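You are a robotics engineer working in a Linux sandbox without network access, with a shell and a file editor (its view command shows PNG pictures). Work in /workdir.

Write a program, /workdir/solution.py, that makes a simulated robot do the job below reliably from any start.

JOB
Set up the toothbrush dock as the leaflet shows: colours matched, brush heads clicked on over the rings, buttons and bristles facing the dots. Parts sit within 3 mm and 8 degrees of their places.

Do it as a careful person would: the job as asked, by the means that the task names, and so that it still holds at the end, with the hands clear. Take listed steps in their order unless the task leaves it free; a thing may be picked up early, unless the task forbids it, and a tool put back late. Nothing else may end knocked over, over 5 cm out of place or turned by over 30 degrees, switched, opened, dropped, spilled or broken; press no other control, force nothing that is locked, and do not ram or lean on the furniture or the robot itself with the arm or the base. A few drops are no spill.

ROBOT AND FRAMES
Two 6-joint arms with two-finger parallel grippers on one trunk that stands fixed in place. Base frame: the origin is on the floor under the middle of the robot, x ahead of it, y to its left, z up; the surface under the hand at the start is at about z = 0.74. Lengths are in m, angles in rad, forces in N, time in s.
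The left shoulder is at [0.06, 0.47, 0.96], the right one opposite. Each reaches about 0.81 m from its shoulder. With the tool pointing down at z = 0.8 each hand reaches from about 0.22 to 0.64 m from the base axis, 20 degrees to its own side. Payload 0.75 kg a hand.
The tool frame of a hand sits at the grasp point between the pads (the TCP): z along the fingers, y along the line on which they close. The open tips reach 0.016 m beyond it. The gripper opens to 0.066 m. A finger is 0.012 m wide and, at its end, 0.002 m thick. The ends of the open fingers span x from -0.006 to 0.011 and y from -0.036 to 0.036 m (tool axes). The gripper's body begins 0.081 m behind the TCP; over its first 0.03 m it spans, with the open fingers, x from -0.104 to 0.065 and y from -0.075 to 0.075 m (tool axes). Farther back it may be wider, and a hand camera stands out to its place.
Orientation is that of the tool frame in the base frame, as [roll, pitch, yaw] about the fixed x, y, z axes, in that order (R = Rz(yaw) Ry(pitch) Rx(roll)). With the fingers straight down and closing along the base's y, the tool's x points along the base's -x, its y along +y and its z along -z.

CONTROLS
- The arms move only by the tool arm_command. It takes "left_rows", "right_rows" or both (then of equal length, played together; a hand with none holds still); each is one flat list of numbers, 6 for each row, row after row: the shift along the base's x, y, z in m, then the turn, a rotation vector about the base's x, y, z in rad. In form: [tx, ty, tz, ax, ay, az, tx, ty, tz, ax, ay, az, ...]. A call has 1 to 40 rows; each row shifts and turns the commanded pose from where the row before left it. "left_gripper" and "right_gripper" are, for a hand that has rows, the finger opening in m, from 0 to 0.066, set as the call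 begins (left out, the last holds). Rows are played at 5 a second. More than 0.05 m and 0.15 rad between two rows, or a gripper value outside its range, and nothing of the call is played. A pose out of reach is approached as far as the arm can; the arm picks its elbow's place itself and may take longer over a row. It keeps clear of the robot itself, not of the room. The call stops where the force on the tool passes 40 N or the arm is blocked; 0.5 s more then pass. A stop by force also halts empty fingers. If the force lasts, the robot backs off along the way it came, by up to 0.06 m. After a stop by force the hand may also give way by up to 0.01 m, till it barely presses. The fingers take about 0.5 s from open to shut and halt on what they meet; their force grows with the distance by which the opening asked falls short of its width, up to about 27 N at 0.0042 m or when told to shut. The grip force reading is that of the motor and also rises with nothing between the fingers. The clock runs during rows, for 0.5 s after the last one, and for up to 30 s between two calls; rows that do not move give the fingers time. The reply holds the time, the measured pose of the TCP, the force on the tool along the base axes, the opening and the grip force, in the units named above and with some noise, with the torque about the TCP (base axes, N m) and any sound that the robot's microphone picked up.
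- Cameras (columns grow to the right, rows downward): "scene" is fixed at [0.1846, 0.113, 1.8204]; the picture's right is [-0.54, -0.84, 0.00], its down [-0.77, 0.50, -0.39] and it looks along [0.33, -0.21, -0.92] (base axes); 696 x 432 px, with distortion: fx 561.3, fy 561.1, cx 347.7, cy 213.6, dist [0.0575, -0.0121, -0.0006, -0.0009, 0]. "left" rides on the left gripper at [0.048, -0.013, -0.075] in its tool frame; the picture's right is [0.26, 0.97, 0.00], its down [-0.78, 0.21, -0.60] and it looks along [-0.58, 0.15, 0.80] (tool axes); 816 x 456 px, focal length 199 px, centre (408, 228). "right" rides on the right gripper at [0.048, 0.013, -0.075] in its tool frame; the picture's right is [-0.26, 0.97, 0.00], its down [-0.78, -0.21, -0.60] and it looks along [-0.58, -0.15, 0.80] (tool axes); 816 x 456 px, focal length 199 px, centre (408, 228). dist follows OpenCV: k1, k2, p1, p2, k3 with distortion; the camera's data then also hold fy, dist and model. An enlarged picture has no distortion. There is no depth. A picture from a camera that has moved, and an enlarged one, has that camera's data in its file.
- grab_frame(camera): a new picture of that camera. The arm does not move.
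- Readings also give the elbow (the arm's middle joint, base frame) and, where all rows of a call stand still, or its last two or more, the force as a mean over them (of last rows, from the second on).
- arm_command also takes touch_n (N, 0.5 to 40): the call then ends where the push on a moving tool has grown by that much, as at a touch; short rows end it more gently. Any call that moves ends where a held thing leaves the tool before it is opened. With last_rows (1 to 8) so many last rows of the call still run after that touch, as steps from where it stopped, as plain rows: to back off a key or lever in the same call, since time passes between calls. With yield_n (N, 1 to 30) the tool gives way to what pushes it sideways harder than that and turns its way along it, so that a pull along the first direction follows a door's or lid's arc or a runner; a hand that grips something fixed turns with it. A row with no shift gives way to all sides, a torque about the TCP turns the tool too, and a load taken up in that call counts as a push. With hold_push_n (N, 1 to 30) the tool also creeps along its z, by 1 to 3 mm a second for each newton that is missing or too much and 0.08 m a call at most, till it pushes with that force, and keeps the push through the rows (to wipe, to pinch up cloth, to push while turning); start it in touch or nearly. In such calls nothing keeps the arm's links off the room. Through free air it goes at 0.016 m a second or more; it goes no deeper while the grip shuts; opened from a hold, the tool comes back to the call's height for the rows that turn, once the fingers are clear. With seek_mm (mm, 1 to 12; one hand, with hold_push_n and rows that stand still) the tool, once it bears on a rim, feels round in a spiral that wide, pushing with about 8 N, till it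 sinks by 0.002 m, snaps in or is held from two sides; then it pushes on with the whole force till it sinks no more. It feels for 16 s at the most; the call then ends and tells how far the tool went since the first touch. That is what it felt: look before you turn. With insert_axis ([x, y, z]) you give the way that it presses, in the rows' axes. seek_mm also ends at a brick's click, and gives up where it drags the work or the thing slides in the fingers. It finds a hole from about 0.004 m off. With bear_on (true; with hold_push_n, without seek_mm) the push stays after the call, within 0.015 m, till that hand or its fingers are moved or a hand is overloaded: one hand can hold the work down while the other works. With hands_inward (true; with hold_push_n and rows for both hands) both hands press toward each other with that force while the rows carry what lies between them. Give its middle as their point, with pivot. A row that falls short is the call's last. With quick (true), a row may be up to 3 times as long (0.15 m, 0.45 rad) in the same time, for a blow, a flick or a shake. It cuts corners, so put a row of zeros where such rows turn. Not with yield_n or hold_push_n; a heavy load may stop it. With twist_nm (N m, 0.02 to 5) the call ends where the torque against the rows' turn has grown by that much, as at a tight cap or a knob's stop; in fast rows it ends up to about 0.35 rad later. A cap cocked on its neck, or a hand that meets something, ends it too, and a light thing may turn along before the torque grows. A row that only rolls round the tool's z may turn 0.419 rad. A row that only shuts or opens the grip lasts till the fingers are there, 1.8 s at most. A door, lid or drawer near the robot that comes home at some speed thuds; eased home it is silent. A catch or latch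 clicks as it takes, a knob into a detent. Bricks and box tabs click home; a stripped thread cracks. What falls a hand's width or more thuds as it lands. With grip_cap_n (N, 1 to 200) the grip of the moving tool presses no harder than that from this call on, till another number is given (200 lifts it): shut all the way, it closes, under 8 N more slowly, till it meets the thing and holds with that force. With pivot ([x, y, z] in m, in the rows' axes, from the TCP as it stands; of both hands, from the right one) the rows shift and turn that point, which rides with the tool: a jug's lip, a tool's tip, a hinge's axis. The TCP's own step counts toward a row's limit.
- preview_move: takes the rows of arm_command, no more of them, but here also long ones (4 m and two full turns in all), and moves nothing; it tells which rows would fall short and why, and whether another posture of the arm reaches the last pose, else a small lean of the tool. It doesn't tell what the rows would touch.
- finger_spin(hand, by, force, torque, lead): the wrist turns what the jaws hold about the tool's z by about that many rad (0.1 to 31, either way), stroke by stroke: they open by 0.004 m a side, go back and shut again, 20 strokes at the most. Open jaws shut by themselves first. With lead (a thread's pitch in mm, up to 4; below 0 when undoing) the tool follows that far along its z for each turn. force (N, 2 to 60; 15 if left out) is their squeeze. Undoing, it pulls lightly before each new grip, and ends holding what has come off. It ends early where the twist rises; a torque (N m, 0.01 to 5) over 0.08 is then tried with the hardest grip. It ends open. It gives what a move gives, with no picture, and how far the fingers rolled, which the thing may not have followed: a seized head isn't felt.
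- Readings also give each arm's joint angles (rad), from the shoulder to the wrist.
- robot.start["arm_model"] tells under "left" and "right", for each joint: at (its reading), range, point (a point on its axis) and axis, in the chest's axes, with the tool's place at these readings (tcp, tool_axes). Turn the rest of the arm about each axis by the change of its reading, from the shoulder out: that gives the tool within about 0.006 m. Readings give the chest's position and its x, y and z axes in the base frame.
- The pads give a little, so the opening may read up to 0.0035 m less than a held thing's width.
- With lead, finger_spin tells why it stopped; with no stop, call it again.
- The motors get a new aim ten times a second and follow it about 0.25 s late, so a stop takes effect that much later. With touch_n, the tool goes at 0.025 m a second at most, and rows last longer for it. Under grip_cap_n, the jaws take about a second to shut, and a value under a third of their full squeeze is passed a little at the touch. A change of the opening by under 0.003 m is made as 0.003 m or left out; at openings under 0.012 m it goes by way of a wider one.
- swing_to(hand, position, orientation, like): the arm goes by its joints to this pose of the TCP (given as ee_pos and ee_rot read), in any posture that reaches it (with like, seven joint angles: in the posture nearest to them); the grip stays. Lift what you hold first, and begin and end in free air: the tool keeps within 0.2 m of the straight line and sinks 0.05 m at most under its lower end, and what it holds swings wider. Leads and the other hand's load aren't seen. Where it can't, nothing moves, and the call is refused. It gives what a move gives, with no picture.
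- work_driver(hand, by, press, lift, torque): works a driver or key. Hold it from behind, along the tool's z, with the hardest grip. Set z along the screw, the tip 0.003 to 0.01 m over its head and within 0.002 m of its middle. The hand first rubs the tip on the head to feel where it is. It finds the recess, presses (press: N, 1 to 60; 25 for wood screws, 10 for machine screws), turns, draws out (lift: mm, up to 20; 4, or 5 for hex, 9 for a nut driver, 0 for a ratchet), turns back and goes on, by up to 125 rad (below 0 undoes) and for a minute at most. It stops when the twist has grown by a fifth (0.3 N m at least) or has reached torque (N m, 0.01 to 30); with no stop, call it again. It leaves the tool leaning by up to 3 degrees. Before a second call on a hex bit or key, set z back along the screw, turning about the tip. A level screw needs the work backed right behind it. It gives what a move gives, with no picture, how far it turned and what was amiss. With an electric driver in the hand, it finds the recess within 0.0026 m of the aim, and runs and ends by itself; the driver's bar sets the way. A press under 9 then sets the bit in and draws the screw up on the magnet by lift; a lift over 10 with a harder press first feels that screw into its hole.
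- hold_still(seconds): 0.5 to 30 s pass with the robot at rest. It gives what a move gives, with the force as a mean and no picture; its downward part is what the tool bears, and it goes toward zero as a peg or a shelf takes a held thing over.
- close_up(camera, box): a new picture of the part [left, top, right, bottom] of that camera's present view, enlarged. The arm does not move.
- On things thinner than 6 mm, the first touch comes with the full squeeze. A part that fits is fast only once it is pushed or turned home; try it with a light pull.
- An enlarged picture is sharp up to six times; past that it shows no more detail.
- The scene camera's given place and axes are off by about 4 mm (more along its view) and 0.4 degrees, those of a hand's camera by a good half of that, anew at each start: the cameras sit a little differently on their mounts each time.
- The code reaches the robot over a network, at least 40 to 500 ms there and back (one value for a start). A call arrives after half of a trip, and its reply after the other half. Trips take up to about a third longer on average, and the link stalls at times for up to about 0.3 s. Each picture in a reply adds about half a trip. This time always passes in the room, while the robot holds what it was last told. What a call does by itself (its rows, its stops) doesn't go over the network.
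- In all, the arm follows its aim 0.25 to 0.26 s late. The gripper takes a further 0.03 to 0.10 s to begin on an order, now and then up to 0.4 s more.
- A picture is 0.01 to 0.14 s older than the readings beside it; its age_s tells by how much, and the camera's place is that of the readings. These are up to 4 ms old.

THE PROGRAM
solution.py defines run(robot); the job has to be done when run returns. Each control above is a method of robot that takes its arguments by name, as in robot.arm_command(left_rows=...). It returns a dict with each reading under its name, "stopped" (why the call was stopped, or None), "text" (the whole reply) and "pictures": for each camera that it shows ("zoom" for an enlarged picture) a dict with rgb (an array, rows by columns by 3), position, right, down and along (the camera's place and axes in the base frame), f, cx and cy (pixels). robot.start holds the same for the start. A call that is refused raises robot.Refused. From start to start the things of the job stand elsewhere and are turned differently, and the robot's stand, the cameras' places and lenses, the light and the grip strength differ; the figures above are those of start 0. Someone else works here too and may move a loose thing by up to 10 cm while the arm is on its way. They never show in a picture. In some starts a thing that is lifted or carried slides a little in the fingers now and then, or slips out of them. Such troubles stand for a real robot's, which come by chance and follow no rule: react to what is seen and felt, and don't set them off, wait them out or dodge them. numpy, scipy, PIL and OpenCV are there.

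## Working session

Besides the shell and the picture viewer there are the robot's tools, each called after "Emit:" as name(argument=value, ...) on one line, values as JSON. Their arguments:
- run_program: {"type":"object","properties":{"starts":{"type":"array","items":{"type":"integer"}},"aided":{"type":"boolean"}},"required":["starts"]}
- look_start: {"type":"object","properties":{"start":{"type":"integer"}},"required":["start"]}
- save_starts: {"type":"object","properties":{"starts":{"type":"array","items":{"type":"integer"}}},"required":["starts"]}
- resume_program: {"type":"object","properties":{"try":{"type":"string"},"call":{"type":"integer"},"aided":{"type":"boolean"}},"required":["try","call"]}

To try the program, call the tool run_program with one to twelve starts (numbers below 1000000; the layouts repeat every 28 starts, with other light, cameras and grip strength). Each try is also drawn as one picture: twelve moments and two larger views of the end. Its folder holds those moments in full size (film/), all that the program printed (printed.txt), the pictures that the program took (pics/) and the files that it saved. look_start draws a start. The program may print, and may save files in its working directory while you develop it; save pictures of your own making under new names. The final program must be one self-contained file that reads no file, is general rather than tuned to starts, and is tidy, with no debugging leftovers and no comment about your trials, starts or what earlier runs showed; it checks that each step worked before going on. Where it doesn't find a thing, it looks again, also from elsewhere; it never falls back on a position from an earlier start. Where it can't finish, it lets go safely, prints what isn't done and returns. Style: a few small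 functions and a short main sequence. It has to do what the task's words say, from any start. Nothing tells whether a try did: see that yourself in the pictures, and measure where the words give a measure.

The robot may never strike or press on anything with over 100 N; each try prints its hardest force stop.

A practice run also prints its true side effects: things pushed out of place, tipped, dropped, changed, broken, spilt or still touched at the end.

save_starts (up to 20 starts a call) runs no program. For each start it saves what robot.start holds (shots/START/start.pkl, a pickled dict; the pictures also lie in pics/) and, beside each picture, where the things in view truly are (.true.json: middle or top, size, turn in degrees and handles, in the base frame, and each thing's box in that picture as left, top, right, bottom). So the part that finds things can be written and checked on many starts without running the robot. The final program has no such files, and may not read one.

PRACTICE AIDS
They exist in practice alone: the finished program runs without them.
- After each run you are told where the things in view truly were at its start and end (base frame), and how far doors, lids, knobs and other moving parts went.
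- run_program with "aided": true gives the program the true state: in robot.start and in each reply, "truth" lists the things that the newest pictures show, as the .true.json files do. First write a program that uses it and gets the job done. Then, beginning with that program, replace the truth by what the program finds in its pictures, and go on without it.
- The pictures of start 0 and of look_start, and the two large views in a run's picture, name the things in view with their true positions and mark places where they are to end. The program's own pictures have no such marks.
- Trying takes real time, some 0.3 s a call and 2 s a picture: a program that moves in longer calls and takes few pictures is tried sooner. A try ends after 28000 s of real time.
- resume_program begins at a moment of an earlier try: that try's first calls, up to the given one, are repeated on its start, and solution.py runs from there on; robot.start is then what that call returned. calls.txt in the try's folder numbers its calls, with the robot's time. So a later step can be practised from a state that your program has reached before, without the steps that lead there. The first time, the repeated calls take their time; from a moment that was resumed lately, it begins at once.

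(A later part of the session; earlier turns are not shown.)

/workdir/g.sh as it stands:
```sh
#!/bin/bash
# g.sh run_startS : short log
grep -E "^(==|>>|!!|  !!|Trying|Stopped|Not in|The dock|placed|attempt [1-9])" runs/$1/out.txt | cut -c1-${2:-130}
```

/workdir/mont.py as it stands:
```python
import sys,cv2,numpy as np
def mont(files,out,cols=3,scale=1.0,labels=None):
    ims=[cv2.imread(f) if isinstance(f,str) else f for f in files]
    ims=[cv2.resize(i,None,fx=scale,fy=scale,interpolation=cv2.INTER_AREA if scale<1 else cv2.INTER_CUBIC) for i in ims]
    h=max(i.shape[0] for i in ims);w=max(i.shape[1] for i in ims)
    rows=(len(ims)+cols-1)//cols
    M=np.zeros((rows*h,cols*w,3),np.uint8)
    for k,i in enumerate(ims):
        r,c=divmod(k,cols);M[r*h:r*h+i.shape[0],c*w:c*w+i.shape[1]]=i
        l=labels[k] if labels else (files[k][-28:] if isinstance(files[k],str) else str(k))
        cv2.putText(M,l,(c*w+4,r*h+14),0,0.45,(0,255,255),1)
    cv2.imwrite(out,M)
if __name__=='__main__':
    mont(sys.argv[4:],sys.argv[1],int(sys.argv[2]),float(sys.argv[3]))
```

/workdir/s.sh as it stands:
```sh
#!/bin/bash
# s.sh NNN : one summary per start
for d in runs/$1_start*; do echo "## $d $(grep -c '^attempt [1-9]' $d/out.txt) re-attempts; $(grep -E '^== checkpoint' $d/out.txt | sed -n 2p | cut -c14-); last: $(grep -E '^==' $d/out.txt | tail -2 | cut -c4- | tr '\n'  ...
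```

Emit:
run_program(starts=[73,64,60,83,72,77], aided=true)

```text
start 73: the program ran to its end; ended at 1301 s after 821 calls; force stops 0; side effects: none; picture: runs/040_start73/film.png
truly, at the start (base frame, m): toothbrush dock middle [0.454, -0.063, 0.761], turned -175.0 degrees; teal toothbrush handle middle [0.455, 0.254, 0.82], turned -105.0 degrees; teal marker ring middle [0.522, -0.424, 0.749], turned -84.0 degrees; pink toothbrush handle middle [0.494, 0.129, 0.82], turned -105.0 degrees; pink marker ring middle [0.503, -0.5, 0.744], turned 128.0 degrees; blue toothbrush handle middle [0.426, 0.147, 0.82], turned -105.0 degrees; blue marker ring middle [0.363, -0.318, 0.749], turned 158.0 degrees; yellow toothbrush handle middle [0.523, 0.235, 0.82], turned -105.0 degrees; yellow marker ring middle [0.306, -0.244, 0.744], turned -90.0 degrees; rinse beaker middle [0.631, -0.355, 0.781], turned -100.0 degrees; sand timer middle [0.412, 0.298, 0.785], turned 10.0 degrees; brush head middle [0.468, -0.299, 0.785], turned -90.0 degrees; brush head middle [0.468, -0.343, 0.785], turned -90.0 degrees; brush head middle [0.468, -0.387, 0.785], turned -90.0 degrees; brush head middle [0.468, -0.431, 0.785], turned -90.0 degrees; brush head tray middle [0.465, -0.365, 0.749], turned -90.0 degrees
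truly, at the end (base frame, m): toothbrush dock middle [0.422, -0.083, 0.761], turned 174.0 degrees; teal toothbrush handle middle [0.507, -0.098, 0.837], turned 173.0 degrees; teal marker ring middle [0.506, -0.098, 0.891], turned -177.0 degrees; pink toothbrush handle middle [0.463, -0.093, 0.837], turned 174.0 degrees; pink marker ring middle [0.462, -0.093, 0.891], turned 76.0 degrees; blue toothbrush handle middle [0.419, -0.088, 0.837], turned 176.0 degrees; blue marker ring middle [0.419, -0.088, 0.891], turned 39.0 degrees; yellow toothbrush handle middle [0.376, -0.084, 0.837], turned 174.0 degrees; yellow marker ring middle [0.376, -0.084, 0.891], turned 39.0 degrees; rinse beaker middle [0.312, -0.071, 0.803], turned -165.0 degrees; sand timer middle [0.546, -0.102, 0.802], turned -74.0 degrees; brush head middle [0.376, -0.082, 0.935], turned 173.0 degrees; brush head middle [0.42, -0.086, 0.935], turned 175.0 degrees; brush head middle [0.463, -0.091, 0.935], turned 174.0 degrees; brush head middle [0.507, -0.095, 0.935], turned 175.0 degrees; brush head tray middle [0.467, -0.364, 0.749], turned -90.0 degrees

start 64: the program ran to its end; ended at 904 s after 492 calls; force stops 0; side effects: none; picture: runs/040_start64/film.png
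truly, at the start (base frame, m): toothbrush dock middle [0.495, 0.061, 0.761], turned 3.0 degrees; teal toothbrush handle middle [0.458, 0.301, 0.82], turned -86.0 degrees; teal marker ring middle [0.384, -0.39, 0.749], turned -178.0 degrees; pink toothbrush handle middle [0.536, 0.196, 0.82], turned -86.0 degrees; pink marker ring middle [0.312, -0.385, 0.744], turned 7.0 degrees; blue toothbrush handle middle [0.466, 0.191, 0.82], turned -86.0 degrees; blue marker ring middle [0.529, -0.236, 0.744], turned 110.0 degrees; yellow toothbrush handle middle [0.528, 0.306, 0.82], turned -86.0 degrees; yellow marker ring middle [0.429, -0.431, 0.749], turned 37.0 degrees; rinse beaker middle [0.569, -0.407, 0.786], turned -47.0 degrees; sand timer middle [0.429, 0.258, 0.785], turned 30.0 degrees; brush head middle [0.472, -0.305, 0.785], turned -91.0 degrees; brush head middle [0.471, -0.349, 0.785], turned -91.0 degrees; brush head middle [0.471, -0.393, 0.785], turned -91.0 degrees; brush head middle [0.47, -0.437, 0.785], turned -91.0 degrees; brush head tray middle [0.468, -0.371, 0.749], turned -91.0 degrees
truly, at the end (base frame, m): toothbrush dock middle [0.463, 0.042, 0.761], turned -6.0 degrees; teal toothbrush handle middle [0.378, 0.057, 0.837], turned -7.0 degrees; teal marker ring middle [0.384, -0.39, 0.749], turned -178.0 degrees; pink toothbrush handle middle [0.422, 0.053, 0.837], turned -6.0 degrees; blue toothbrush handle middle [0.465, 0.048, 0.837], turned -6.0 degrees; blue marker ring middle [0.466, 0.048, 0.891], turned -165.0 degrees; yellow toothbrush handle middle [0.509, 0.043, 0.837], turned -6.0 degrees; yellow marker ring middle [0.509, 0.043, 0.891], turned 16.0 degrees; rinse beaker middle [0.569, -0.407, 0.786], turned -47.0 degrees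; sand timer middle [0.429, 0.258, 0.785], turned 30.0 degrees; brush head middle [0.472, -0.305, 0.785], turned -91.0 degrees; brush head middle [0.471, -0.349, 0.785], turned -91.0 degrees; brush head middle [0.471, -0.393, 0.785], turned -91.0 degrees; brush head middle [0.47, -0.437, 0.785], turned -91.0 degrees; brush head tray middle [0.468, -0.371, 0.749], turned -91.0 degrees; handle tray middle [0.457, 0.246, 0.748], turned -86.0 degrees

start 60: the program ran to its end; ended at 1084 s after 779 calls; force stops 0; side effects: none; picture: runs/040_start60/film.png
truly, at the start (base frame, m): toothbrush dock middle [0.448, -0.036, 0.761], turned -157.0 degrees; teal toothbrush handle middle [0.435, 0.287, 0.82], turned -87.0 degrees; teal marker ring middle [0.517, -0.412, 0.749], turned 159.0 degrees; pink toothbrush handle middle [0.51, 0.181, 0.82], turned -87.0 degrees; pink marker ring middle [0.292, -0.53, 0.744], turned -61.0 degrees; blue toothbrush handle middle [0.44, 0.177, 0.82], turned -87.0 degrees; blue marker ring middle [0.401, -0.267, 0.744], turned 20.0 degrees; yellow toothbrush handle middle [0.504, 0.29, 0.82], turned -87.0 degrees; yellow marker ring middle [0.309, -0.275, 0.744], turned -45.0 degrees; rinse beaker middle [0.632, -0.319, 0.781], turned 64.0 degrees; sand timer middle [0.333, 0.167, 0.785], turned 36.0 degrees; brush head middle [0.468, -0.349, 0.785], turned -90.0 degrees; brush head middle [0.468, -0.393, 0.785], turned -90.0 degrees; brush head middle [0.468, -0.437, 0.785], turned -90.0 degrees; brush head middle [0.468, -0.481, 0.785], turned -90.0 degrees; handle tray middle [0.432, 0.232, 0.748], turned -87.0 degrees
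truly, at the end (base frame, m): toothbrush dock middle [0.449, -0.037, 0.761], turned -157.0 degrees; teal toothbrush handle middle [0.531, -0.009, 0.837], turned -156.0 degrees; teal marker ring middle [0.531, -0.009, 0.891], turned 63.0 degrees; pink toothbrush handle middle [0.49, -0.026, 0.837], turned -157.0 degrees; pink marker ring middle [0.49, -0.026, 0.891], turned 87.0 degrees; blue toothbrush handle middle [0.449, -0.043, 0.837], turned -157.0 degrees; blue marker ring middle [0.449, -0.043, 0.891], turned 162.0 degrees; yellow toothbrush handle middle [0.409, -0.06, 0.837], turned -158.0 degrees; yellow marker ring middle [0.409, -0.06, 0.891], turned 86.0 degrees; rinse beaker middle [0.347, -0.078, 0.803], turned -5.0 degrees; sand timer middle [0.568, 0.006, 0.802], turned 120.0 degrees; brush head middle [0.408, -0.058, 0.935], turned -159.0 degrees; brush head middle [0.448, -0.041, 0.935], turned -155.0 degrees; brush head middle [0.489, -0.024, 0.935], turned -157.0 degrees; brush head middle [0.53, -0.007, 0.935], turned -155.0 degrees; brush head tray middle [0.463, -0.416, 0.749], turned -90.0 degrees

start 83: the program ran to its end; ended at 1267 s after 687 calls; force stops 0; side effects: none; picture: runs/040_start83/film.png
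truly, at the start (base frame, m): toothbrush dock middle [0.424, -0.041, 0.761], turned -137.0 degrees; teal toothbrush handle middle [0.429, 0.311, 0.82], turned -78.0 degrees; teal marker ring middle [0.556, -0.453, 0.749], turned -153.0 degrees; pink toothbrush handle middle [0.52, 0.218, 0.82], turned -78.0 degrees; pink marker ring middle [0.417, -0.5, 0.744], turned 35.0 degrees; blue toothbrush handle middle [0.451, 0.203, 0.82], turned -78.0 degrees; blue marker ring middle [0.48, -0.237, 0.744], turned 98.0 degrees; yellow toothbrush handle middle [0.497, 0.325, 0.82], turned -78.0 degrees; yellow marker ring middle [0.434, -0.336, 0.749], turned 130.0 degrees; rinse beaker middle [0.634, -0.192, 0.781], turned 41.0 degrees; sand timer middle [0.426, 0.254, 0.785], turned 30.0 degrees; brush head middle [0.468, -0.299, 0.785], turned -90.0 degrees; brush head middle [0.468, -0.343, 0.785], turned -90.0 degrees; brush head middle [0.468, -0.387, 0.785], turned -90.0 degrees; brush head middle [0.468, -0.431, 0.785], turned -90.0 degrees; brush head tray middle [0.465, -0.365, 0.749], turned -90.0 degrees
truly, at the end (base frame, m): toothbrush dock middle [0.424, -0.041, 0.761], turned -137.0 degrees; teal toothbrush handle middle [0.491, 0.013, 0.837], turned -138.0 degrees; teal marker ring middle [0.491, 0.012, 0.891], turned 162.0 degrees; pink toothbrush handle middle [0.459, -0.017, 0.837], turned -138.0 degrees; pink marker ring middle [0.459, -0.017, 0.891], turned -44.0 degrees; blue toothbrush handle middle [0.426, -0.047, 0.837], turned -138.0 degrees; blue marker ring middle [0.426, -0.047, 0.891], turned -158.0 degrees; yellow toothbrush handle middle [0.394, -0.077, 0.837], turned -137.0 degrees; yellow marker ring middle [0.394, -0.077, 0.891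], turned -145.0 degrees; rinse beaker middle [0.343, -0.116, 0.803], turned -18.0 degrees; sand timer middle [0.521, 0.04, 0.802], turned -138.0 degrees; brush head middle [0.393, -0.075, 0.935], turned -138.0 degrees; brush head middle [0.425, -0.045, 0.935], turned -136.0 degrees; brush head middle [0.458, -0.015, 0.935], turned -135.0 degrees; brush head middle [0.49, 0.014, 0.935], turned -138.0 degrees; brush head tray middle [0.469, -0.362, 0.749], turned -90.0 degrees

start 72: the program ran to its end; ended at 1623 s after 1459 calls; force stops 0; side effects: none; picture: runs/040_start72/film.png
truly, at the start (base frame, m): toothbrush dock middle [0.547, -0.097, 0.761], turned -56.0 degrees; teal toothbrush handle middle [0.52, 0.27, 0.82], turned -90.0 degrees; teal marker ring middle [0.341, -0.404, 0.744], turned -37.0 degrees; pink toothbrush handle middle [0.59, 0.16, 0.82], turned -90.0 degrees; blue toothbrush handle middle [0.52, 0.16, 0.82], turned -90.0 degrees; blue marker ring middle [0.384, -0.173, 0.744], turned 16.0 degrees; yellow toothbrush handle middle [0.59, 0.27, 0.82], turned -90.0 degrees; yellow marker ring middle [0.679, -0.506, 0.744], turned -123.0 degrees; rinse beaker middle [0.602, -0.346, 0.786], turned 9.0 degrees; sand timer middle [0.361, 0.179, 0.78], turned -28.0 degrees; brush head middle [0.513, -0.348, 0.785], turned -89.0 degrees; brush head middle [0.514, -0.392, 0.785], turned -89.0 degrees; brush head middle [0.515, -0.436, 0.785], turned -89.0 degrees; brush head middle [0.516, -0.48, 0.785], turned -89.0 degrees; brush head tray middle [0.512, -0.414, 0.749], turned -89.0 degrees
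truly, at the end (base frame, m): toothbrush dock middle [0.547, -0.097, 0.761], turned -56.0 degrees; teal toothbrush handle middle [0.504, -0.023, 0.837], turned -57.0 degrees; teal marker ring middle [0.341, -0.404, 0.744], turned -37.0 degrees; pink toothbrush handle middle [0.606, 0.04, 0.815], turned -37.0 degrees; pink marker ring middle [0.523, -0.53, 0.744], turned 107.0 degrees; blue toothbrush handle middle [0.52, 0.16, 0.82], turned -90.0 degrees; blue marker ring middle [0.384, -0.173, 0.744], turned 16.0 degrees; yellow toothbrush handle middle [0.59, 0.27, 0.82], turned -90.0 degrees; yellow marker ring middle [0.679, -0.506, 0.744], turned -123.0 degrees; rinse beaker middle [0.602, -0.346, 0.786], turned 9.0 degrees; sand timer middle [0.361, 0.179, 0.78], turned -28.0 degrees; brush head middle [0.513, -0.348, 0.785], turned -89.0 degrees; brush head middle [0.514, -0.392, 0.785], turned -89.0 degrees; brush head middle [0.515, -0.436, 0.785], turned -89.0 degrees; brush head middle [0.516, -0.48, 0.785], turned -89.0 degrees; brush head tray middle [0.512, -0.414, 0.749], turned -89.0 degrees

start 77: the program ran to its end; ended at 1494 s after 914 calls; force stops 0; side effects: none; picture: runs/040_start77/film.png
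truly, at the start (base frame, m): toothbrush dock middle [0.473, 0.147, 0.761], turned 109.0 degrees; teal toothbrush handle middle [0.457, 0.512, 0.82], turned -85.0 degrees; teal marker ring middle [0.383, -0.3, 0.744], turned 128.0 degrees; pink toothbrush handle middle [0.536, 0.408, 0.82], turned -85.0 degrees; pink marker ring middle [0.533, -0.241, 0.749], turned -34.0 degrees; blue toothbrush handle middle [0.467, 0.402, 0.82], turned -85.0 degrees; blue marker ring middle [0.493, -0.037, 0.744], turned 12.0 degrees; yellow toothbrush handle middle [0.526, 0.518, 0.82], turned -85.0 degrees; yellow marker ring middle [0.301, -0.106, 0.744], turned -100.0 degrees; rinse beaker middle [0.545, -0.165, 0.786], turned -90.0 degrees; sand timer middle [0.482, 0.601, 0.78], turned -92.0 degrees; brush head middle [0.468, -0.099, 0.785], turned -90.0 degrees; brush head middle [0.468, -0.143, 0.785], turned -90.0 degrees; brush head middle [0.468, -0.187, 0.785], turned -90.0 degrees; brush head middle [0.468, -0.231, 0.785], turned -90.0 degrees; handle tray middle [0.457, 0.456, 0.748], turned -85.0 degrees
truly, at the end (base frame, m): toothbrush dock middle [0.473, 0.147, 0.761], turned 109.0 degrees; teal toothbrush handle middle [0.495, 0.064, 0.837], turned 109.0 degrees; teal marker ring middle [0.495, 0.064, 0.891], turned 41.0 degrees; pink toothbrush handle middle [0.481, 0.105, 0.837], turned 109.0 degrees; pink marker ring middle [0.48, 0.106, 0.891], turned -74.0 degrees; blue toothbrush handle middle [0.466, 0.147, 0.837], turned 110.0 degrees; blue marker ring middle [0.466, 0.147, 0.891], turned -29.0 degrees; yellow toothbrush handle middle [0.452, 0.189, 0.837], turned 110.0 degrees; yellow marker ring middle [0.452, 0.188, 0.891], turned -89.0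 degrees; rinse beaker middle [0.438, 0.251, 0.803], turned 97.0 degrees; sand timer middle [0.508, 0.026, 0.802], turned -168.0 degrees; brush head middle [0.454, 0.189, 0.935], turned 108.0 degrees; brush head middle [0.468, 0.148, 0.935], turned 109.0 degrees; brush head middle [0.483, 0.106, 0.936], turned 109.0 degrees; brush head middle [0.497, 0.065, 0.935], turned 112.0 degrees; handle tray middle [0.457, 0.456, 0.748], turned -85.0 degrees
```

```bash
cd /workdir && ./s.sh 040 10; ./g.sh 040_start64 | tail -36; echo; ./g.sh 040_start72 | tail -n +3 | head -64
```

```text
## runs/040_start60 9 re-attempts;  108 survey 265; last: checkpoint 778 beaker 1564 END  The dock is set up. 
## runs/040_start64 0 re-attempts;  115 survey 270; last: checkpoint 358 blue ring 721 END  Stopped: too many tries Not in place: teal ring, pink ring, teal brush head, pink brush head, blue brush head, yel 
      1 >> drag 1000.0277777777778 4.97234048645949 left [ 2.  6. 22.] [ -28.8  -18.     0.    -0.    -0.  -261.8] lean 30
     14 Trying again: the pink ring is not where it was
## runs/040_start72 88 re-attempts;  97 survey 206; last: checkpoint 134 teal handle 275 END  Stopped: too many tries Not in place: pink handle, blue handle, yellow handle, teal ring, pink ring, blue ring, ye 
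      1 Trying again: the pink handle does not go in
      1 Trying again: the pink handle has slid in the fingers
     10 Trying again: the pink handle does not go in
      1 Trying again: the pink handle has slid in the fingers
## runs/040_start73 4 re-attempts;  108 survey 249; last: checkpoint 820 beaker 1824 END  The dock is set up. 
      1 >> drag 52.0952907203395 3.7250230995527382 right [ 2.  6. 22.] [ -31.9  -17.3    0.    -0.    -0.  -261.8] lean 15
      1 Trying again: the teal ring is not where it was
## runs/040_start77 2 re-attempts;  113 survey 288; last: checkpoint 913 timer 2079 END  The dock is set up. 
      1 Trying again: the beaker has slid in the fingers
## runs/040_start83 1 re-attempts;  96 survey 238; last: checkpoint 686 beaker 1692 END  The dock is set up. 
      1 Trying again: the beaker has slid in the fingers
placed yellow ring yellow ring 0.63 [-0.3 -0.7  0.8 12.4 -8.6 -0.1]
== checkpoint 322 yellow ring 672
>> blue ring right 2.4 blue ring [-2.6  1.5 18.4] lean 30
placed blue ring blue ring 0.55 [-0.3 -0.8  1.1 -0.   4.5 -0.7]
== checkpoint 358 blue ring 721
>> pink ring right 1003.6 pink ring [ 0.  5. 18.] lean 40
Trying again: the pink ring is not where it was
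>> pink ring right 1002.8 pink ring [ 0.  5. 18.] lean 40
Trying again: the pink ring is not where it was
>> pink ring right 1002.7 pink ring [ 0.  5. 18.] lean 40
Trying again: the pink ring is not where it was
>> pink ring right 1002.7 pink ring [ 0.  5. 18.] lean 40
Trying again: the pink ring is not where it was
>> pink ring right 1002.7 pink ring [ 0.  5. 18.] lean 40
Trying again: the pink ring is not where it was
>> pink ring right 1002.7 pink ring [ 0.  5. 18.] lean 40
Trying again: the pink ring is not where it was
>> pink ring right 1002.8 pink ring [ 0.  5. 18.] lean 40
Trying again: the pink ring is not where it was
>> pink ring right 1002.7 pink ring [ 0.  5. 18.] lean 40
Trying again: the pink ring is not where it was
>> pink ring right 1002.7 pink ring [ 0.  5. 18.] lean 40
Trying again: the pink ring is not where it was
>> pink ring right 1003.6 pink ring [ 0.  5. 18.] lean 40
Trying again: the pink ring is not where it was
>> pink ring right 1002.7 pink ring [ 0.  5. 18.] lean 40
Trying again: the pink ring is not where it was
>> pink ring right 1003.7 pink ring [ 0.  5. 18.] lean 40
Trying again: the pink ring is not where it was
>> pink ring right 1002.7 pink ring [ 0.  5. 18.] lean 40
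Trying again: the pink ring is not where it was
>> pink ring right 1003.8 pink ring [ 0.  5. 18.] lean 40
Trying again: the pink ring is not where it was
Stopped: too many tries
Not in place: teal ring, pink ring, teal brush head, pink brush head, blue brush head, yellow brush head, beaker, timer
== END

== checkpoint 97 bring_near 207
>> teal handle left 2.9 teal handle [  0.    0.  112.9] lean 30
placed teal handle teal handle 0.84 [ 0.1  0.   0.1  1.1 -1.2 -5. ]
== checkpoint 134 teal handle 275
>> pink handle left 14.8 spot [-0.  -5.3 94.4] lean 20
placed pink handle spot 0.93 [ 1.3 -1.1  0.9  1.8  5.2 -5.8]
>> pink handle left 3.7 pink handle [-1.2  0.  96.8] lean 40
attempt 1 pink handle [  1.9  -2.1  20.  -10.6 -15.2 -10.9]
attempt 2 pink handle [  0.   -1.4  19.8   7.4   0.4 -20. ]
attempt 3 pink handle [  4.1  -2.   20.1  -3.4  -8.3 -12.1]
attempt 4 pink handle [ -0.5  -2.2  20.5 -16.3  -4.   -5.3]
attempt 5 pink handle [  2.2  -2.6  20.5 -11.8 -17.7 -11.7]
attempt 6 pink handle [  2.5   0.3  20.6  -9.7 -14.8  -6.4]
attempt 7 pink handle [-0.1 -2.7 20.6 -4.8 -6.3 -9.1]
attempt 8 pink handle [  3.8   1.2  20.6   3.3 -18.5 -14.7]
Trying again: the pink handle does not go in
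Trying again: the pink handle has slid in the fingers
attempt 1 pink handle [  1.4  -1.   19.9 -10.6  -9.9   3.7]
attempt 2 pink handle [ 0.5 -0.5 20.4 -5.1 -4.4  1. ]
attempt 3 pink handle [  1.4  -1.1  20.5  -4.2 -11.5  -0.8]
attempt 4 pink handle [ -1.5  -2.4  20.4 -14.7 -12.2  -3.3]
attempt 5 pink handle [  5.4  -3.1  20.7  -8.2 -16.6   2.1]
attempt 6 pink handle [  3.   -1.2  20.8 -22.3 -19.9  -2.9]
attempt 7 pink handle [  1.1  -5.4  21.  -26.  -12.   -0.2]
attempt 8 pink handle [  1.1   0.   20.8  -5.6 -11.1  -0.2]
Trying again: the pink handle does not go in
attempt 1 pink handle [ 2.6 -3.6 20.7 -7.9  0.   6.8]
attempt 2 pink handle [  0.   -0.8  20.8   4.2  -7.1 -15.7]
attempt 3 pink handle [ 2.5  1.  20.8  0.5 -8.1  3.5]
attempt 4 pink handle [-1.4 -0.9 20.8 -4.1 -3.   3.9]
attempt 5 pink handle [  3.9  -1.7  20.5  -2.2 -12.2  -5.2]
attempt 6 pink handle [  1.6  -1.3  20.9 -23.9 -10.6  -1.8]
attempt 7 pink handle [  0.2  -3.5  21.3  -7.6 -10.    0.3]
attempt 8 pink handle [  1.4  -3.5  21.  -21.2  -5.6   1.7]
Trying again: the pink handle does not go in
attempt 1 pink handle [  1.2  -1.7  20.9 -10.2  -7.    4.4]
attempt 2 pink handle [ -0.2  -1.7  21.  -11.5   3.6   5.2]
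attempt 3 pink handle [  2.   -1.4  21.  -11.5  -2.7   9.8]
attempt 4 pink handle [ -0.5  -1.2  21.   -6.2 -11.9  -6.1]
attempt 5 pink handle [  2.8  -3.5  21.  -15.6  -7.7   4.2]
attempt 6 pink handle [  1.   -2.6  21.2 -19.4  -8.    3. ]
attempt 7 pink handle [ -0.6  -2.5  21.1  -9.7 -17.6  -8.2]
attempt 8 pink handle [ 1.4 -1.3 21.3  1.9 17.  -9.2]
Trying again: the pink handle does not go in
attempt 1 pink handle [  2.5  -0.7  21.5 -26.7 -20.3  23.1]
attempt 2 pink handle [ -0.1  -2.4  21.1  -6.4  -5.7 -12.3]
attempt 3 pink handle [  0.1  -2.4  21.1  -8.5 -15.8  -7.3]
attempt 4 pink handle [-0.7 -2.3 20.9 -6.1 -2.3  7.3]
attempt 5 pink handle [  1.8  -1.9  21.  -10.7  -3.4   6.4]
attempt 6 pink handle [ -1.4   0.   21.2  -6.2   2.8 -10.7]
attempt 7 pink handle [ -1.1  -2.   20.9 -16.2 -11.4  -6.6]
attempt 8 pink handle [  1.7  -1.6  20.7 -37.9  10.4  -6.7]
Trying again: the pink handle does not go in
attempt 1 pink handle [ 1.5 -1.4 21.   2.9 -2.   1.3]
attempt 2 pink handle [  0.2  -3.1  21.2 -12.3 -19.5  -2.2]
attempt 3 pink handle [  1.4  -2.1  21.5 -12.6  13.4   4.4]
attempt 4 pink handle [  0.5  -1.   21.4  -9.  -31.1   5.1]
attempt 5 pink handle [  2.7  -3.5  20.8 -11.4   4.1   3.1]
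attempt 6 pink handle [  0.7   0.9  21.8  -4.7 -12.1  -7.9]
attempt 7 pink handle [ -0.3  -2.3  21.3  -3.  -25.1   3.4]
attempt 8 pink handle [  1.3  -1.8  20.9 -43.8   6.6  -8.8]
Trying again: the pink handle does not go in
attempt 1 pink handle [  0.8  -2.2  21.1 -10.   -7.2   9.9]
attempt 2 pink handle [  2.4  -3.5  20.5 -16.4 -20.5   2. ]
```

```bash
cd /workdir && sed -n '/>> pink handle left 3.7/,$p' runs/040_start72/out.txt | cut -c1-150 | head -75
```

```text
>> pink handle left 3.7 pink handle [-1.2  0.  96.8] lean 40
  route 0.06 ends 25 free 25 lift 0.00
  t058 c165 pink handle 0.88 [ 0.2 -1.3  0.2 -9.9 -1.7 26.6] z2.4 TRUE [-4.8 -3.2 -0.1] dyaw -1.2 tilt 0
  route 0.03 ends 25 free 25 lift 0.00
  t059 c167 pink handle 0.88 [ 0.  -0.2 -0.4 -3.6 -2.5 23.3] z1.7 TRUE [-4.6 -3.2  0.3] dyaw -2.5 tilt 0
  t060 c169 pink handle 0.89 [ 0.3 -0.6 -0.6  3.9 -1.2 11.6] z1.6 TRUE [-4.8 -2.4  0.9] dyaw -3.2 tilt 0
  t061 c171 pink handle 0.87 [-0.   0.   0.3 -2.4 -0.7  5.5] z1.3 TRUE [-4.7 -2.6  0.6] dyaw -3.5 tilt 0
pick miss [-0.2  0.3 -0.1]
width 21.4 22.0
  t062 c174 pink handle 0.81 [-0.2 -0.9 -0.1 -2.7  4.3 15.4] z1.0 TRUE [-5.1 -2.6  0.6] dyaw -4.2 tilt 0
  > 3.2 pink handle
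  route 0.12 ends 18 free 18 lift 0.30
  t063 c176 pink handle 0.69 [ 0.3 -0.6 -0.  -3.1 -2.4 -2.4] z1.0 TRUE [-4.6 -3.9  1.6] dyaw -4.8 tilt 1
  t064 c177 dock 0.95 [-0.1 -0.1 -0.6  0.7  0.7  0. ] z4.4 TRUE [-4.  -2.9  1.5] dyaw -0.2 tilt 0
  h 26.0 [-0.8  0.6 25.   0.2  3.9  0.6] [-1.0, 1.1, -0.3]
  t065 c180 pink handle 0.75 [ 0.6 -0.7  0.  -2.9 -2.3 -2.2] z1.0 TRUE [-4.3 -2.7  1.3] dyaw -4.0 tilt 1
  t066 c181 dock 0.92 [-0.   0.1  0.1  1.   0.1 -0.1] z3.8 TRUE [-4.  -3.   1.4] dyaw -0.2 tilt 0
  h 24.7 [ 0.2 -0.6 24.9 -5.1  0.4 -3.7] [-3.2, 3.9, -0.5]
  h 21.5 [ 0.1  0.5 19.9 -2.7  0.4 -3.3] [-0.6, 1.1, 0.6]
  h 18.3 [ 0.9  0.1 18.7 -5.1 -2.2  1.7] [3.2, -2.5, 1.3]
  h 15.1 [ 1.  -0.4 18.3 -6.7 -3.4  1.5] [0.5, -0.4, 2.7]
  h 11.9 [  2.7  -3.6  17.1 -19.1 -14.1   2.8] [4.3, -5.4, 8.7]
  t067 c187 pink handle 0.74 [ 0.4 -0.2  0.3  6.6  1.7 -1.6] z1.0 TRUE [-5.2 -1.8  1.5] dyaw -3.2 tilt 1
  t068 c188 dock 0.89 [-0.2 -0.  -0.   0.1 -0.1 -0.4] z3.7 TRUE [-3.8 -2.9  1.4] dyaw -0.2 tilt 0
attempt 0 pink handle [  2.7  -3.3  17.2 -12.2 -12.2   0.3]
  h 25.0 [-1.8  1.5 21.9  0.5 -0.8 -2.5] [8.1, -6.9, -2.6]
  t069 c192 pink handle 0.75 [ 0.2 -0.2 -0.1 -1.5 -3.6 -3.3] z1.0 TRUE [-4.8 -2.1  1.2] dyaw -2.7 tilt 1
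  t070 c193 dock 0.92 [ 0.   0.1  0.1 -1.   0.3  0.7] z3.6 TRUE [-3.8 -3.1  1.3] dyaw -0.2 tilt 0
  h 21.5 [-0.7 -0.1 22.6 -3.  -8.8 -8.4] [-5.8, 7.2, -1.3]
  h 18.3 [  0.5  -1.   20.1  -5.2 -10.5 -10.7] [1.6, -2.6, 5.8]
  h 15.1 [  1.7  -2.2  19.9 -12.6 -15.7  -9.7] [2.5, -3.1, 7.1]
  t071 c197 pink handle 0.77 [ 0.7 -0.3  0.2  3.5  0.5 -0.7] z1.0 TRUE [-6.1 -1.2  0.9] dyaw -2.5 tilt 2
  t072 c198 dock 0.89 [-0.   0.1 -0.2  1.2 -0.2 -0.8] z3.7 TRUE [-3.8 -3.2  1.5] dyaw -0.2 tilt 0
attempt 1 pink handle [  1.9  -2.1  20.  -10.6 -15.2 -10.9]
  h 25.0 [ 1.2 -0.3 28.  -1.2 -2.   3.7] [-7.3, 6.8, -0.7]
  t073 c202 pink handle 0.88 [-0.3 -0.9 -0.1 -2.   7.6 -5.7] z1.2 TRUE [-6.  -0.1  0.8] dyaw -2.0 tilt 3
  t074 c203 dock 0.92 [ 0.2 -0.3  0.5 -0.3 -0.4  0.4] z3.9 TRUE [-4.  -2.9  1. ] dyaw -0.2 tilt 0
  h 21.5 [-1.4  1.1 19.9  4.1 11.4 -1.2] [2.5, -2.1, 3.3]
  h 21.5 [ 0.4  0.9 22.   8.5  5.9 -4.7] [-6.7, 7.7, -0.3]
  h 21.5 [ 0.3 -1.2 20.4  7.4  7.  -3.7] [-6.5, 6.9, -1.6]
  h 21.5 [-0.4 -0.5 19.7  9.7  8.7 -2.6] [7.8, -8.5, -3.2]
  h 18.3 [ -0.7  -0.2  19.7  11.    4.7 -11.8] [-0.9, 1.9, 3.3]
  h 15.1 [ -0.2  -1.3  19.7   6.1   3.1 -11.5] [1.5, -1.3, 3.2]
  t075 c210 pink handle 0.88 [ 0.5 -0.1  0.   1.1 -2.  -7.4] z1.2 TRUE [-6.1 -0.6  1. ] dyaw -1.0 tilt 3
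  t076 c211 dock 0.94 [-0.4  0.3 -0.4 -0.8 -0.6  0.1] z3.6 TRUE [-3.6 -3.2  1.3] dyaw -0.2 tilt 0
attempt 2 pink handle [  0.   -1.4  19.8   7.4   0.4 -20. ]
  h 25.0 [ -2.8   0.   25.6   6.    8.1 -10.2] [-6.4, 7.5, -1.1]
  t077 c215 pink handle 0.91 [ 0.1  0.1  0.   1.1 -0.3 -6.7] z1.2 TRUE [-7.  -0.8  1.6] dyaw -1.1 tilt 3
  t078 c216 dock 0.92 [ 0.3 -0.2  0.2 -0.1  0.  -0.1] z3.7 TRUE [-3.8 -3.1  1.2] dyaw -0.2 tilt 0
  h 21.5 [ -1.3  -0.1  22.8   8.8   9.  -16.3] [-6.0, 6.8, 0.2]
  h 21.5 [ -0.4   0.2  22.5   6.6   9.2 -17.7] [-7.0, 6.5, -1.0]
  h 18.3 [  2.2  -1.4  19.6  -1.6   3.1 -14. ] [4.5, -6.3, 9.2]
  h 15.1 [  2.5  -1.6  19.8  -9.1  -0.5 -11.6] [6.7, -7.8, 1.3]
  t079 c221 pink handle 0.89 [ 2.  -1.   0.3  6.9 -4.2 -0.8] z1.2 TRUE [-9.   1.5  0.7] dyaw -0.5 tilt 3
  t080 c222 dock 0.88 [ 0.  -0.  -0.1  0.2  1.5  0.2] z3.7 TRUE [-3.9 -3.1  1.3] dyaw -0.2 tilt 0
attempt 3 pink handle [  4.1  -2.   20.1  -3.4  -8.3 -12.1]
  h 25.1 [-0.3  1.7 25.1  0.5  3.4  7.5] [-3.2, 4.1, -0.9]
  t081 c226 pink handle 0.82 [-0.7 -0.9  0.  -7.5  4.1 -3.6] z1.2 TRUE [-8.4  1.8  1.5] dyaw -0.3 tilt 4
  t082 c227 dock 0.94 [ 0.1 -0.   0.1 -0.6 -2.2  0.2] z3.6 TRUE [-3.9 -3.   1.2] dyaw -0.2 tilt 0
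  h 21.5 [-1.4 -1.1 23.9 -7.1  7.1  2.7] [-5.2, 6.2, -0.1]
  h 21.5 [-1.8 -0.9 20.4 -8.6  6.1 -0.3] [3.2, -2.8, 4.6]
  h 21.5 [-0.1 -0.5 22.5 -5.8  2.4  1.1] [-0.5, -0.2, -2.9]
  h 21.5 [-1.4 -0.5 21.5 -6.8  3.6  1.3] [7.9, -8.0, -1.9]
  h 18.3 [-1.2 -0.7 20.6 -7.3  1.3 -1.7] [2.0, -1.3, 3.3]
  h 15.1 [ -0.4  -2.4  20.4 -15.6  -1.3  -0.1] [2.9, -2.2, 7.3]
  t083 c234 pink handle 0.86 [ 0.3 -0.1  0.  -1.  -2.4 -4.5] z1.2 TRUE [-8.6  1.3  1.4] dyaw 0.1 tilt 3
  t084 c235 dock 0.93 [ 0.1  0.2  0.  -0.5 -0.5 -0.2] z3.5 TRUE [-4.  -3.3  1.2] dyaw -0.2 tilt 0
attempt 4 pink handle [ -0.5  -2.2  20.5 -16.3  -4.   -5.3]
  h 25.5 [ 0.3  0.  26.6 -1.  -7.  -1.4] [1.5, -0.9, 1.3]
  t085 c239 pink handle 0.77 [-0.  -0.2  0.  -0.5  1.1 -4.1] z1.2 TRUE [-8.8  1.8  0.7] dyaw 0.2 tilt 4
  t086 c240 dock 0.92 [-0.1 -0.1 -0.1  0.8  0.9 -0. ] z3.7 TRUE [-3.9 -3.2  1.3] dyaw -0.2 tilt 0
  h 21.5 [ 0.4 -0.2 22.4 -0.7 -5.5 -5.8] [-5.8, 7.3, -1.1]
  h 18.3 [  1.8  -2.1  20.2  -8.4 -10.3  -5.5] [3.2, -3.8, 9.1]
  h 15.1 [  2.1  -2.6  20.4 -13.7 -16.3  -8.3] [6.7, -7.5, 0.3]
  t087 c244 pink handle 0.75 [ 0.7 -0.6  0.1  1.5 -0.1 -2.2] z1.2 TRUE [-9.3  2.3  1.2] dyaw 0.5 tilt 3
```

```bash
cd /workdir && P=runs/040_start72; python3 mont.py v/a.png 2 0.85 $P/t063.jpg $P/t067.jpg $P/t079.jpg $P/t087.jpg $P/t080.jpg $P/t088.jpg; cat src/d_view.py
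```

```text
# ---------------------------------------------------------------- pictures

FAINT = 0.05


def tint(rgb):
    """Colour without its brightness: red against green, and blue against both."""
    r, g, b = np.moveaxis(np.log(np.asarray(rgb, np.float32) + 12), -1, 0)
    return np.stack([(r - g) * 0.707, (b - (r + g) / 2) * 0.816], -1)


def sample(image, uv):
    """Values of an image at an array (rows x columns x 2) of pixel places."""
    uv = uv.astype(np.float32)
    return cv2.remap(image, uv[..., 0], uv[..., 1], cv2.INTER_LINEAR, borderMode=cv2.BORDER_REPLICATE)


class View:
    """A picture with the pose of its camera and the shapes that may stand in the way."""

    def __init__(self, picture, T, white=(1, 1, 1), blockers=()):
        self.rgb = picture["rgb"].astype(np.float32) / np.float32(white)
        self.f = np.array([picture["f"], picture.get("fy", picture["f"])])
        self.centre = np.array([picture["cx"], picture["cy"]]) - 0.5
        if "dist" in picture:
            K = np.array([[self.f[0], 0, self.centre[0]], [0, self.f[1], self.centre[1]], [0, 0, 1]])
            self.rgb = cv2.undistort(self.rgb, K, np.array(picture["dist"], float))
        self.size = np.array(self.rgb.shape[1::-1])
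        self.T, self.blockers = T, list(blockers)
        self.soft = cv2.GaussianBlur(self.rgb, (0, 0), 0.8)
        self.tint, self.planes = tint(self.soft), {}

    @property
    def eye(self):
        return self.T[:3, 3]

    def project(self, P):
        q = apply(inv(self.T), P)
        return q[..., :2] / np.maximum(q[..., 2:], 1e-3) * self.f + self.centre

    def ray(self, uv):
        q = (np.asarray(uv, float) - self.centre) / self.f
        return unit(np.concatenate([q, np.ones(q.shape[:-1] + (1,))], -1)) @ self.T[:3, :3].T

    def at_height(self, uv, z):
        d = self.ray(uv)
        return self.eye + d * ((z - self.eye[2]) / np.minimum(d[..., 2:], -1e-3))

    def shows(self, P, border=3, skip=None):
        uv = self.project(P)
        seen = ((uv > border) & (uv < self.size - 1 - border)).all(-1)
        for shape, T in self.blockers:
            if shape is not skip:
                seen &= ~shape.hides(apply(inv(T), self.eye), apply(inv(T), P), 0.8 * MM)
        return seen

    def plane(self, kind):
        """An image that is high where the picture looks like this kind."""
        if kind not in self.planes:
            if kind == "any":
                value = np.log(self.soft + 12)
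            elif kind in ("light", "dark"):
                value = np.log(self.soft.mean(2) + 12) * (-1.5 if kind == "dark" else 1.5)
            elif kind == "shade":
                level = np.log(self.soft.mean(2) + 12)
                value = np.clip((np.percentile(level[:len(level) // 2], 60) - level) / 0.5, 0, 0.9)
            else:
                hue = unit(TINTS[kind])
                along, across = self.tint @ hue, np.abs(self.tint @ [-hue[1], hue[0]])
                value = np.clip((along - 1.6 * across) / norm(TINTS[kind]), 0, 0.9)
            self.planes[kind] = value.astype(np.float32)
        return self.planes[kind]

    def outline(self, shape, T):
        """The edges of a shape at pose T that this picture should show, with pixels and normals."""
        kinds, P, along, out = shape.edges(apply(inv(T), self.eye))
        W = apply(T, P)
        uv = self.project(W)
        tangent = unit(self.project(apply(T, P + 0.1 * MM * along)) - uv)
        normal = tangent @ np.array([[0, 1], [-1, 0]])
        normal *= np.sign((normal * (self.project(apply(T, P + 0.1 * MM * out)) - uv)).sum(1))[:, None]
        keep = self.shows(W, skip=shape)
        return kinds[keep], P[keep], uv[keep], normal[keep]

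    def contrast(self, kinds, uv, normal, width):
        """How well each place (edges x trials x 2) looks like its edge."""
        score = np.zeros(uv.shape[:2], np.float32)
        for kind in set(kinds):
            rows = kinds == kind
            off = normal[rows, None] * width
            step, change = (sample(self.plane(k), uv[rows] - off) - sample(self.plane(k), uv[rows] + off) for k in (kind, "any"))
            score[rows] = norm(change) if kind == "any" else step + (kind in TINTS) * np.clip(step, 0, 0.05) * 8 * norm(change)
        return score

    def seek_edges(self, kinds, uv, normal, reach):
        """For each edge point, how far along its normal the picture has that edge, and whether it does."""
        s = np.arange(-reach - 4, reach + 4.1, 0.5)
        places = uv[:, None] + normal[:, None] * s[:, None]
        score = self.contrast(kinds, places, normal, 1.5)
        rows = np.arange(len(uv))
        best = (np.minimum(score, 0.5 + 0.1 * score) * np.exp(-0.5 * (s / reach) ** 2) * (np.abs(s) <= reach)).argmax(1)
        best = np.clip(best, 8, len(s) - 9)
        side = normal[:, None, ::-1] * [1, -1]
        profile = sum(sample(self.rgb, places + k * side) for k in (-1, 0, 1))
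        colour = unit(profile[rows, best + 5] - profile[rows, best - 5])
        slope = gaussian_filter1d((profile * colour[:, None]).sum(2), 1.8, axis=1, order=1)
        near = best[:, None] + np.arange(-5, 6)
        peak = near[rows, slope[rows[:, None], near].argmax(1)]
        a, b, c = (slope[rows, peak + k] for k in (-1, 0, 1))
        sub = np.clip(0.5 * (a - c) / np.minimum(a - 2 * b + c, -1e-6), -1, 1)
        return s[peak] + 0.5 * sub, (score[rows, best] > FAINT) & (np.abs(peak - best) < 5)


def best_shift(view, shape, T, reach):
    """The pose T, moved across the view by up to reach pixels to where its outline matches best."""
    kinds, P, uv, normal = view.outline(shape, T)
    if len(P) < 8:
        return T
    every = slice(None, None, 1 + len(P) // 160)
    step = max(1.5, reach / 24)
    grid = np.stack(np.meshgrid(*[np.arange(-reach, reach + 0.1, step)] * 2), -1).reshape(-1, 2)
    middle = apply(T, P.mean(0))
    nearness = norm(middle - view.eye) / norm(apply(T, P[every]) - view.eye)
    score = view.contrast(kinds[every], uv[every, None] + grid * nearness[:, None, None], normal[every], max(2.0, step))
    weight = np.array([1.0 if k in TINTS else 0.4 for k in kinds[every]])
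    score = weight @ np.clip(score, -0.1, 0.5) / weight.sum() * (1 - 0.15 * (norm(grid) / reach) ** 2)
    ray = view.ray(view.project(middle) + grid[score.argmax()])
    return shifted(T, view.eye + ray * norm(middle - view.eye) - middle)


def fit(view, shape, T, spread, reach, prior=None):
    """Refine the pose T of a shape on its edges in a view.

    spread is how far (m, rad; base axes) it may differ from prior."""
    prior = T if prior is None else prior
    stiff = 1 / np.asarray(spread, float)
    for r in reach:
        kinds, P, uv, normal = view.outline(shape, T)
        if len(P) < 8:
            break
        miss, ok = view.seek_edges(kinds, uv, normal, r)
        slopes = [((view.project(apply(moved(T, d), P)) - uv) * normal).sum(1) for d in np.eye(6) * 1e-5]
        J, miss = np.array(slopes).T[ok] / 1e-5, miss[ok]
        step = np.zeros(6)
        for scale in np.geomspace(r, max(0.4, r / 5), 6):
            w = 0.5 / (1 + ((miss - J @ step) / scale) ** 2) ** 2
            step = np.linalg.solve((J.T * w) @ J + np.diag(stiff ** 2), (J.T * w) @ miss + stiff ** 2 * gap(T, prior))
        T = moved(T, step)
    return T


def support(view, shape, T):
    """How many edge points of a shape the picture shows where they belong, and how many it should show."""
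    kinds, _, uv, normal = view.outline(shape, T)
    if len(uv) == 0:
        return np.zeros(2, int)
    miss, ok = view.seek_edges(kinds, uv, normal, 2)
    return np.array([(ok & (np.abs(miss) < 1)).sum(), len(uv)])


def share(view, shape, T):
    seen, due = support(view, shape, T)
    return seen / max(due, 16)


def colour_score(view, shape, T, free=1):
    """How well the colours match the marks of a shape, up to 0.9. free masks out what is known to be something else."""
    planes = {kind: view.plane(kind) * free for kind in shape.tints}
    return sum(weight * sample(planes[kind], view.project(apply(T, p))[None, None])[0, 0] for kind, p, weight in shape.marks) / len(planes)


def proposals(view, shape, stances, free, count):
    """The scores and poses on the table, near the camera, at which the colours of a wide view suit a shape best."""
    cell, levels = 3 * MM, {}
    xs, ys = (view.eye[i] + np.arange(-130, 131) * cell for i in (0, 1))
    grid = np.stack(np.meshgrid(xs, ys, 0, indexing="ij"), -1)[:, :, 0]

    def level(kind, z):
        if (kind, z) not in levels:
            levels[kind, z] = sample(view.plane(kind) * free, view.project(grid + UP * (TABLE + (z + 1) * cell)))
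        return levels[kind, z]

    scores = np.zeros((len(stances),) + grid.shape[:2], np.float32)
    for score, stance in zip(scores, stances):
        for kind, p, weight in shape.marks:
            x, y, z = np.rint(apply(stance, p) / cell).astype(int)
            score += weight * np.roll(level(kind, z), (-x, -y), (0, 1))
    best = scores.max(0) / len(shape.tints)
    best[(norm(grid[..., :2] - view.eye[:2]) > 0.33) | (grid[..., 0] > 0.8) | (grid[..., 0] < 0.18)] = 0
    for _ in range(count):
        i, j = np.unravel_index(best.argmax(), best.shape)
        yield best[i, j], shifted(stances[scores[:, i, j].argmax()], grid[i, j] + UP * TABLE)
        best[norm(grid - grid[i, j]) < 0.03] = 0
```

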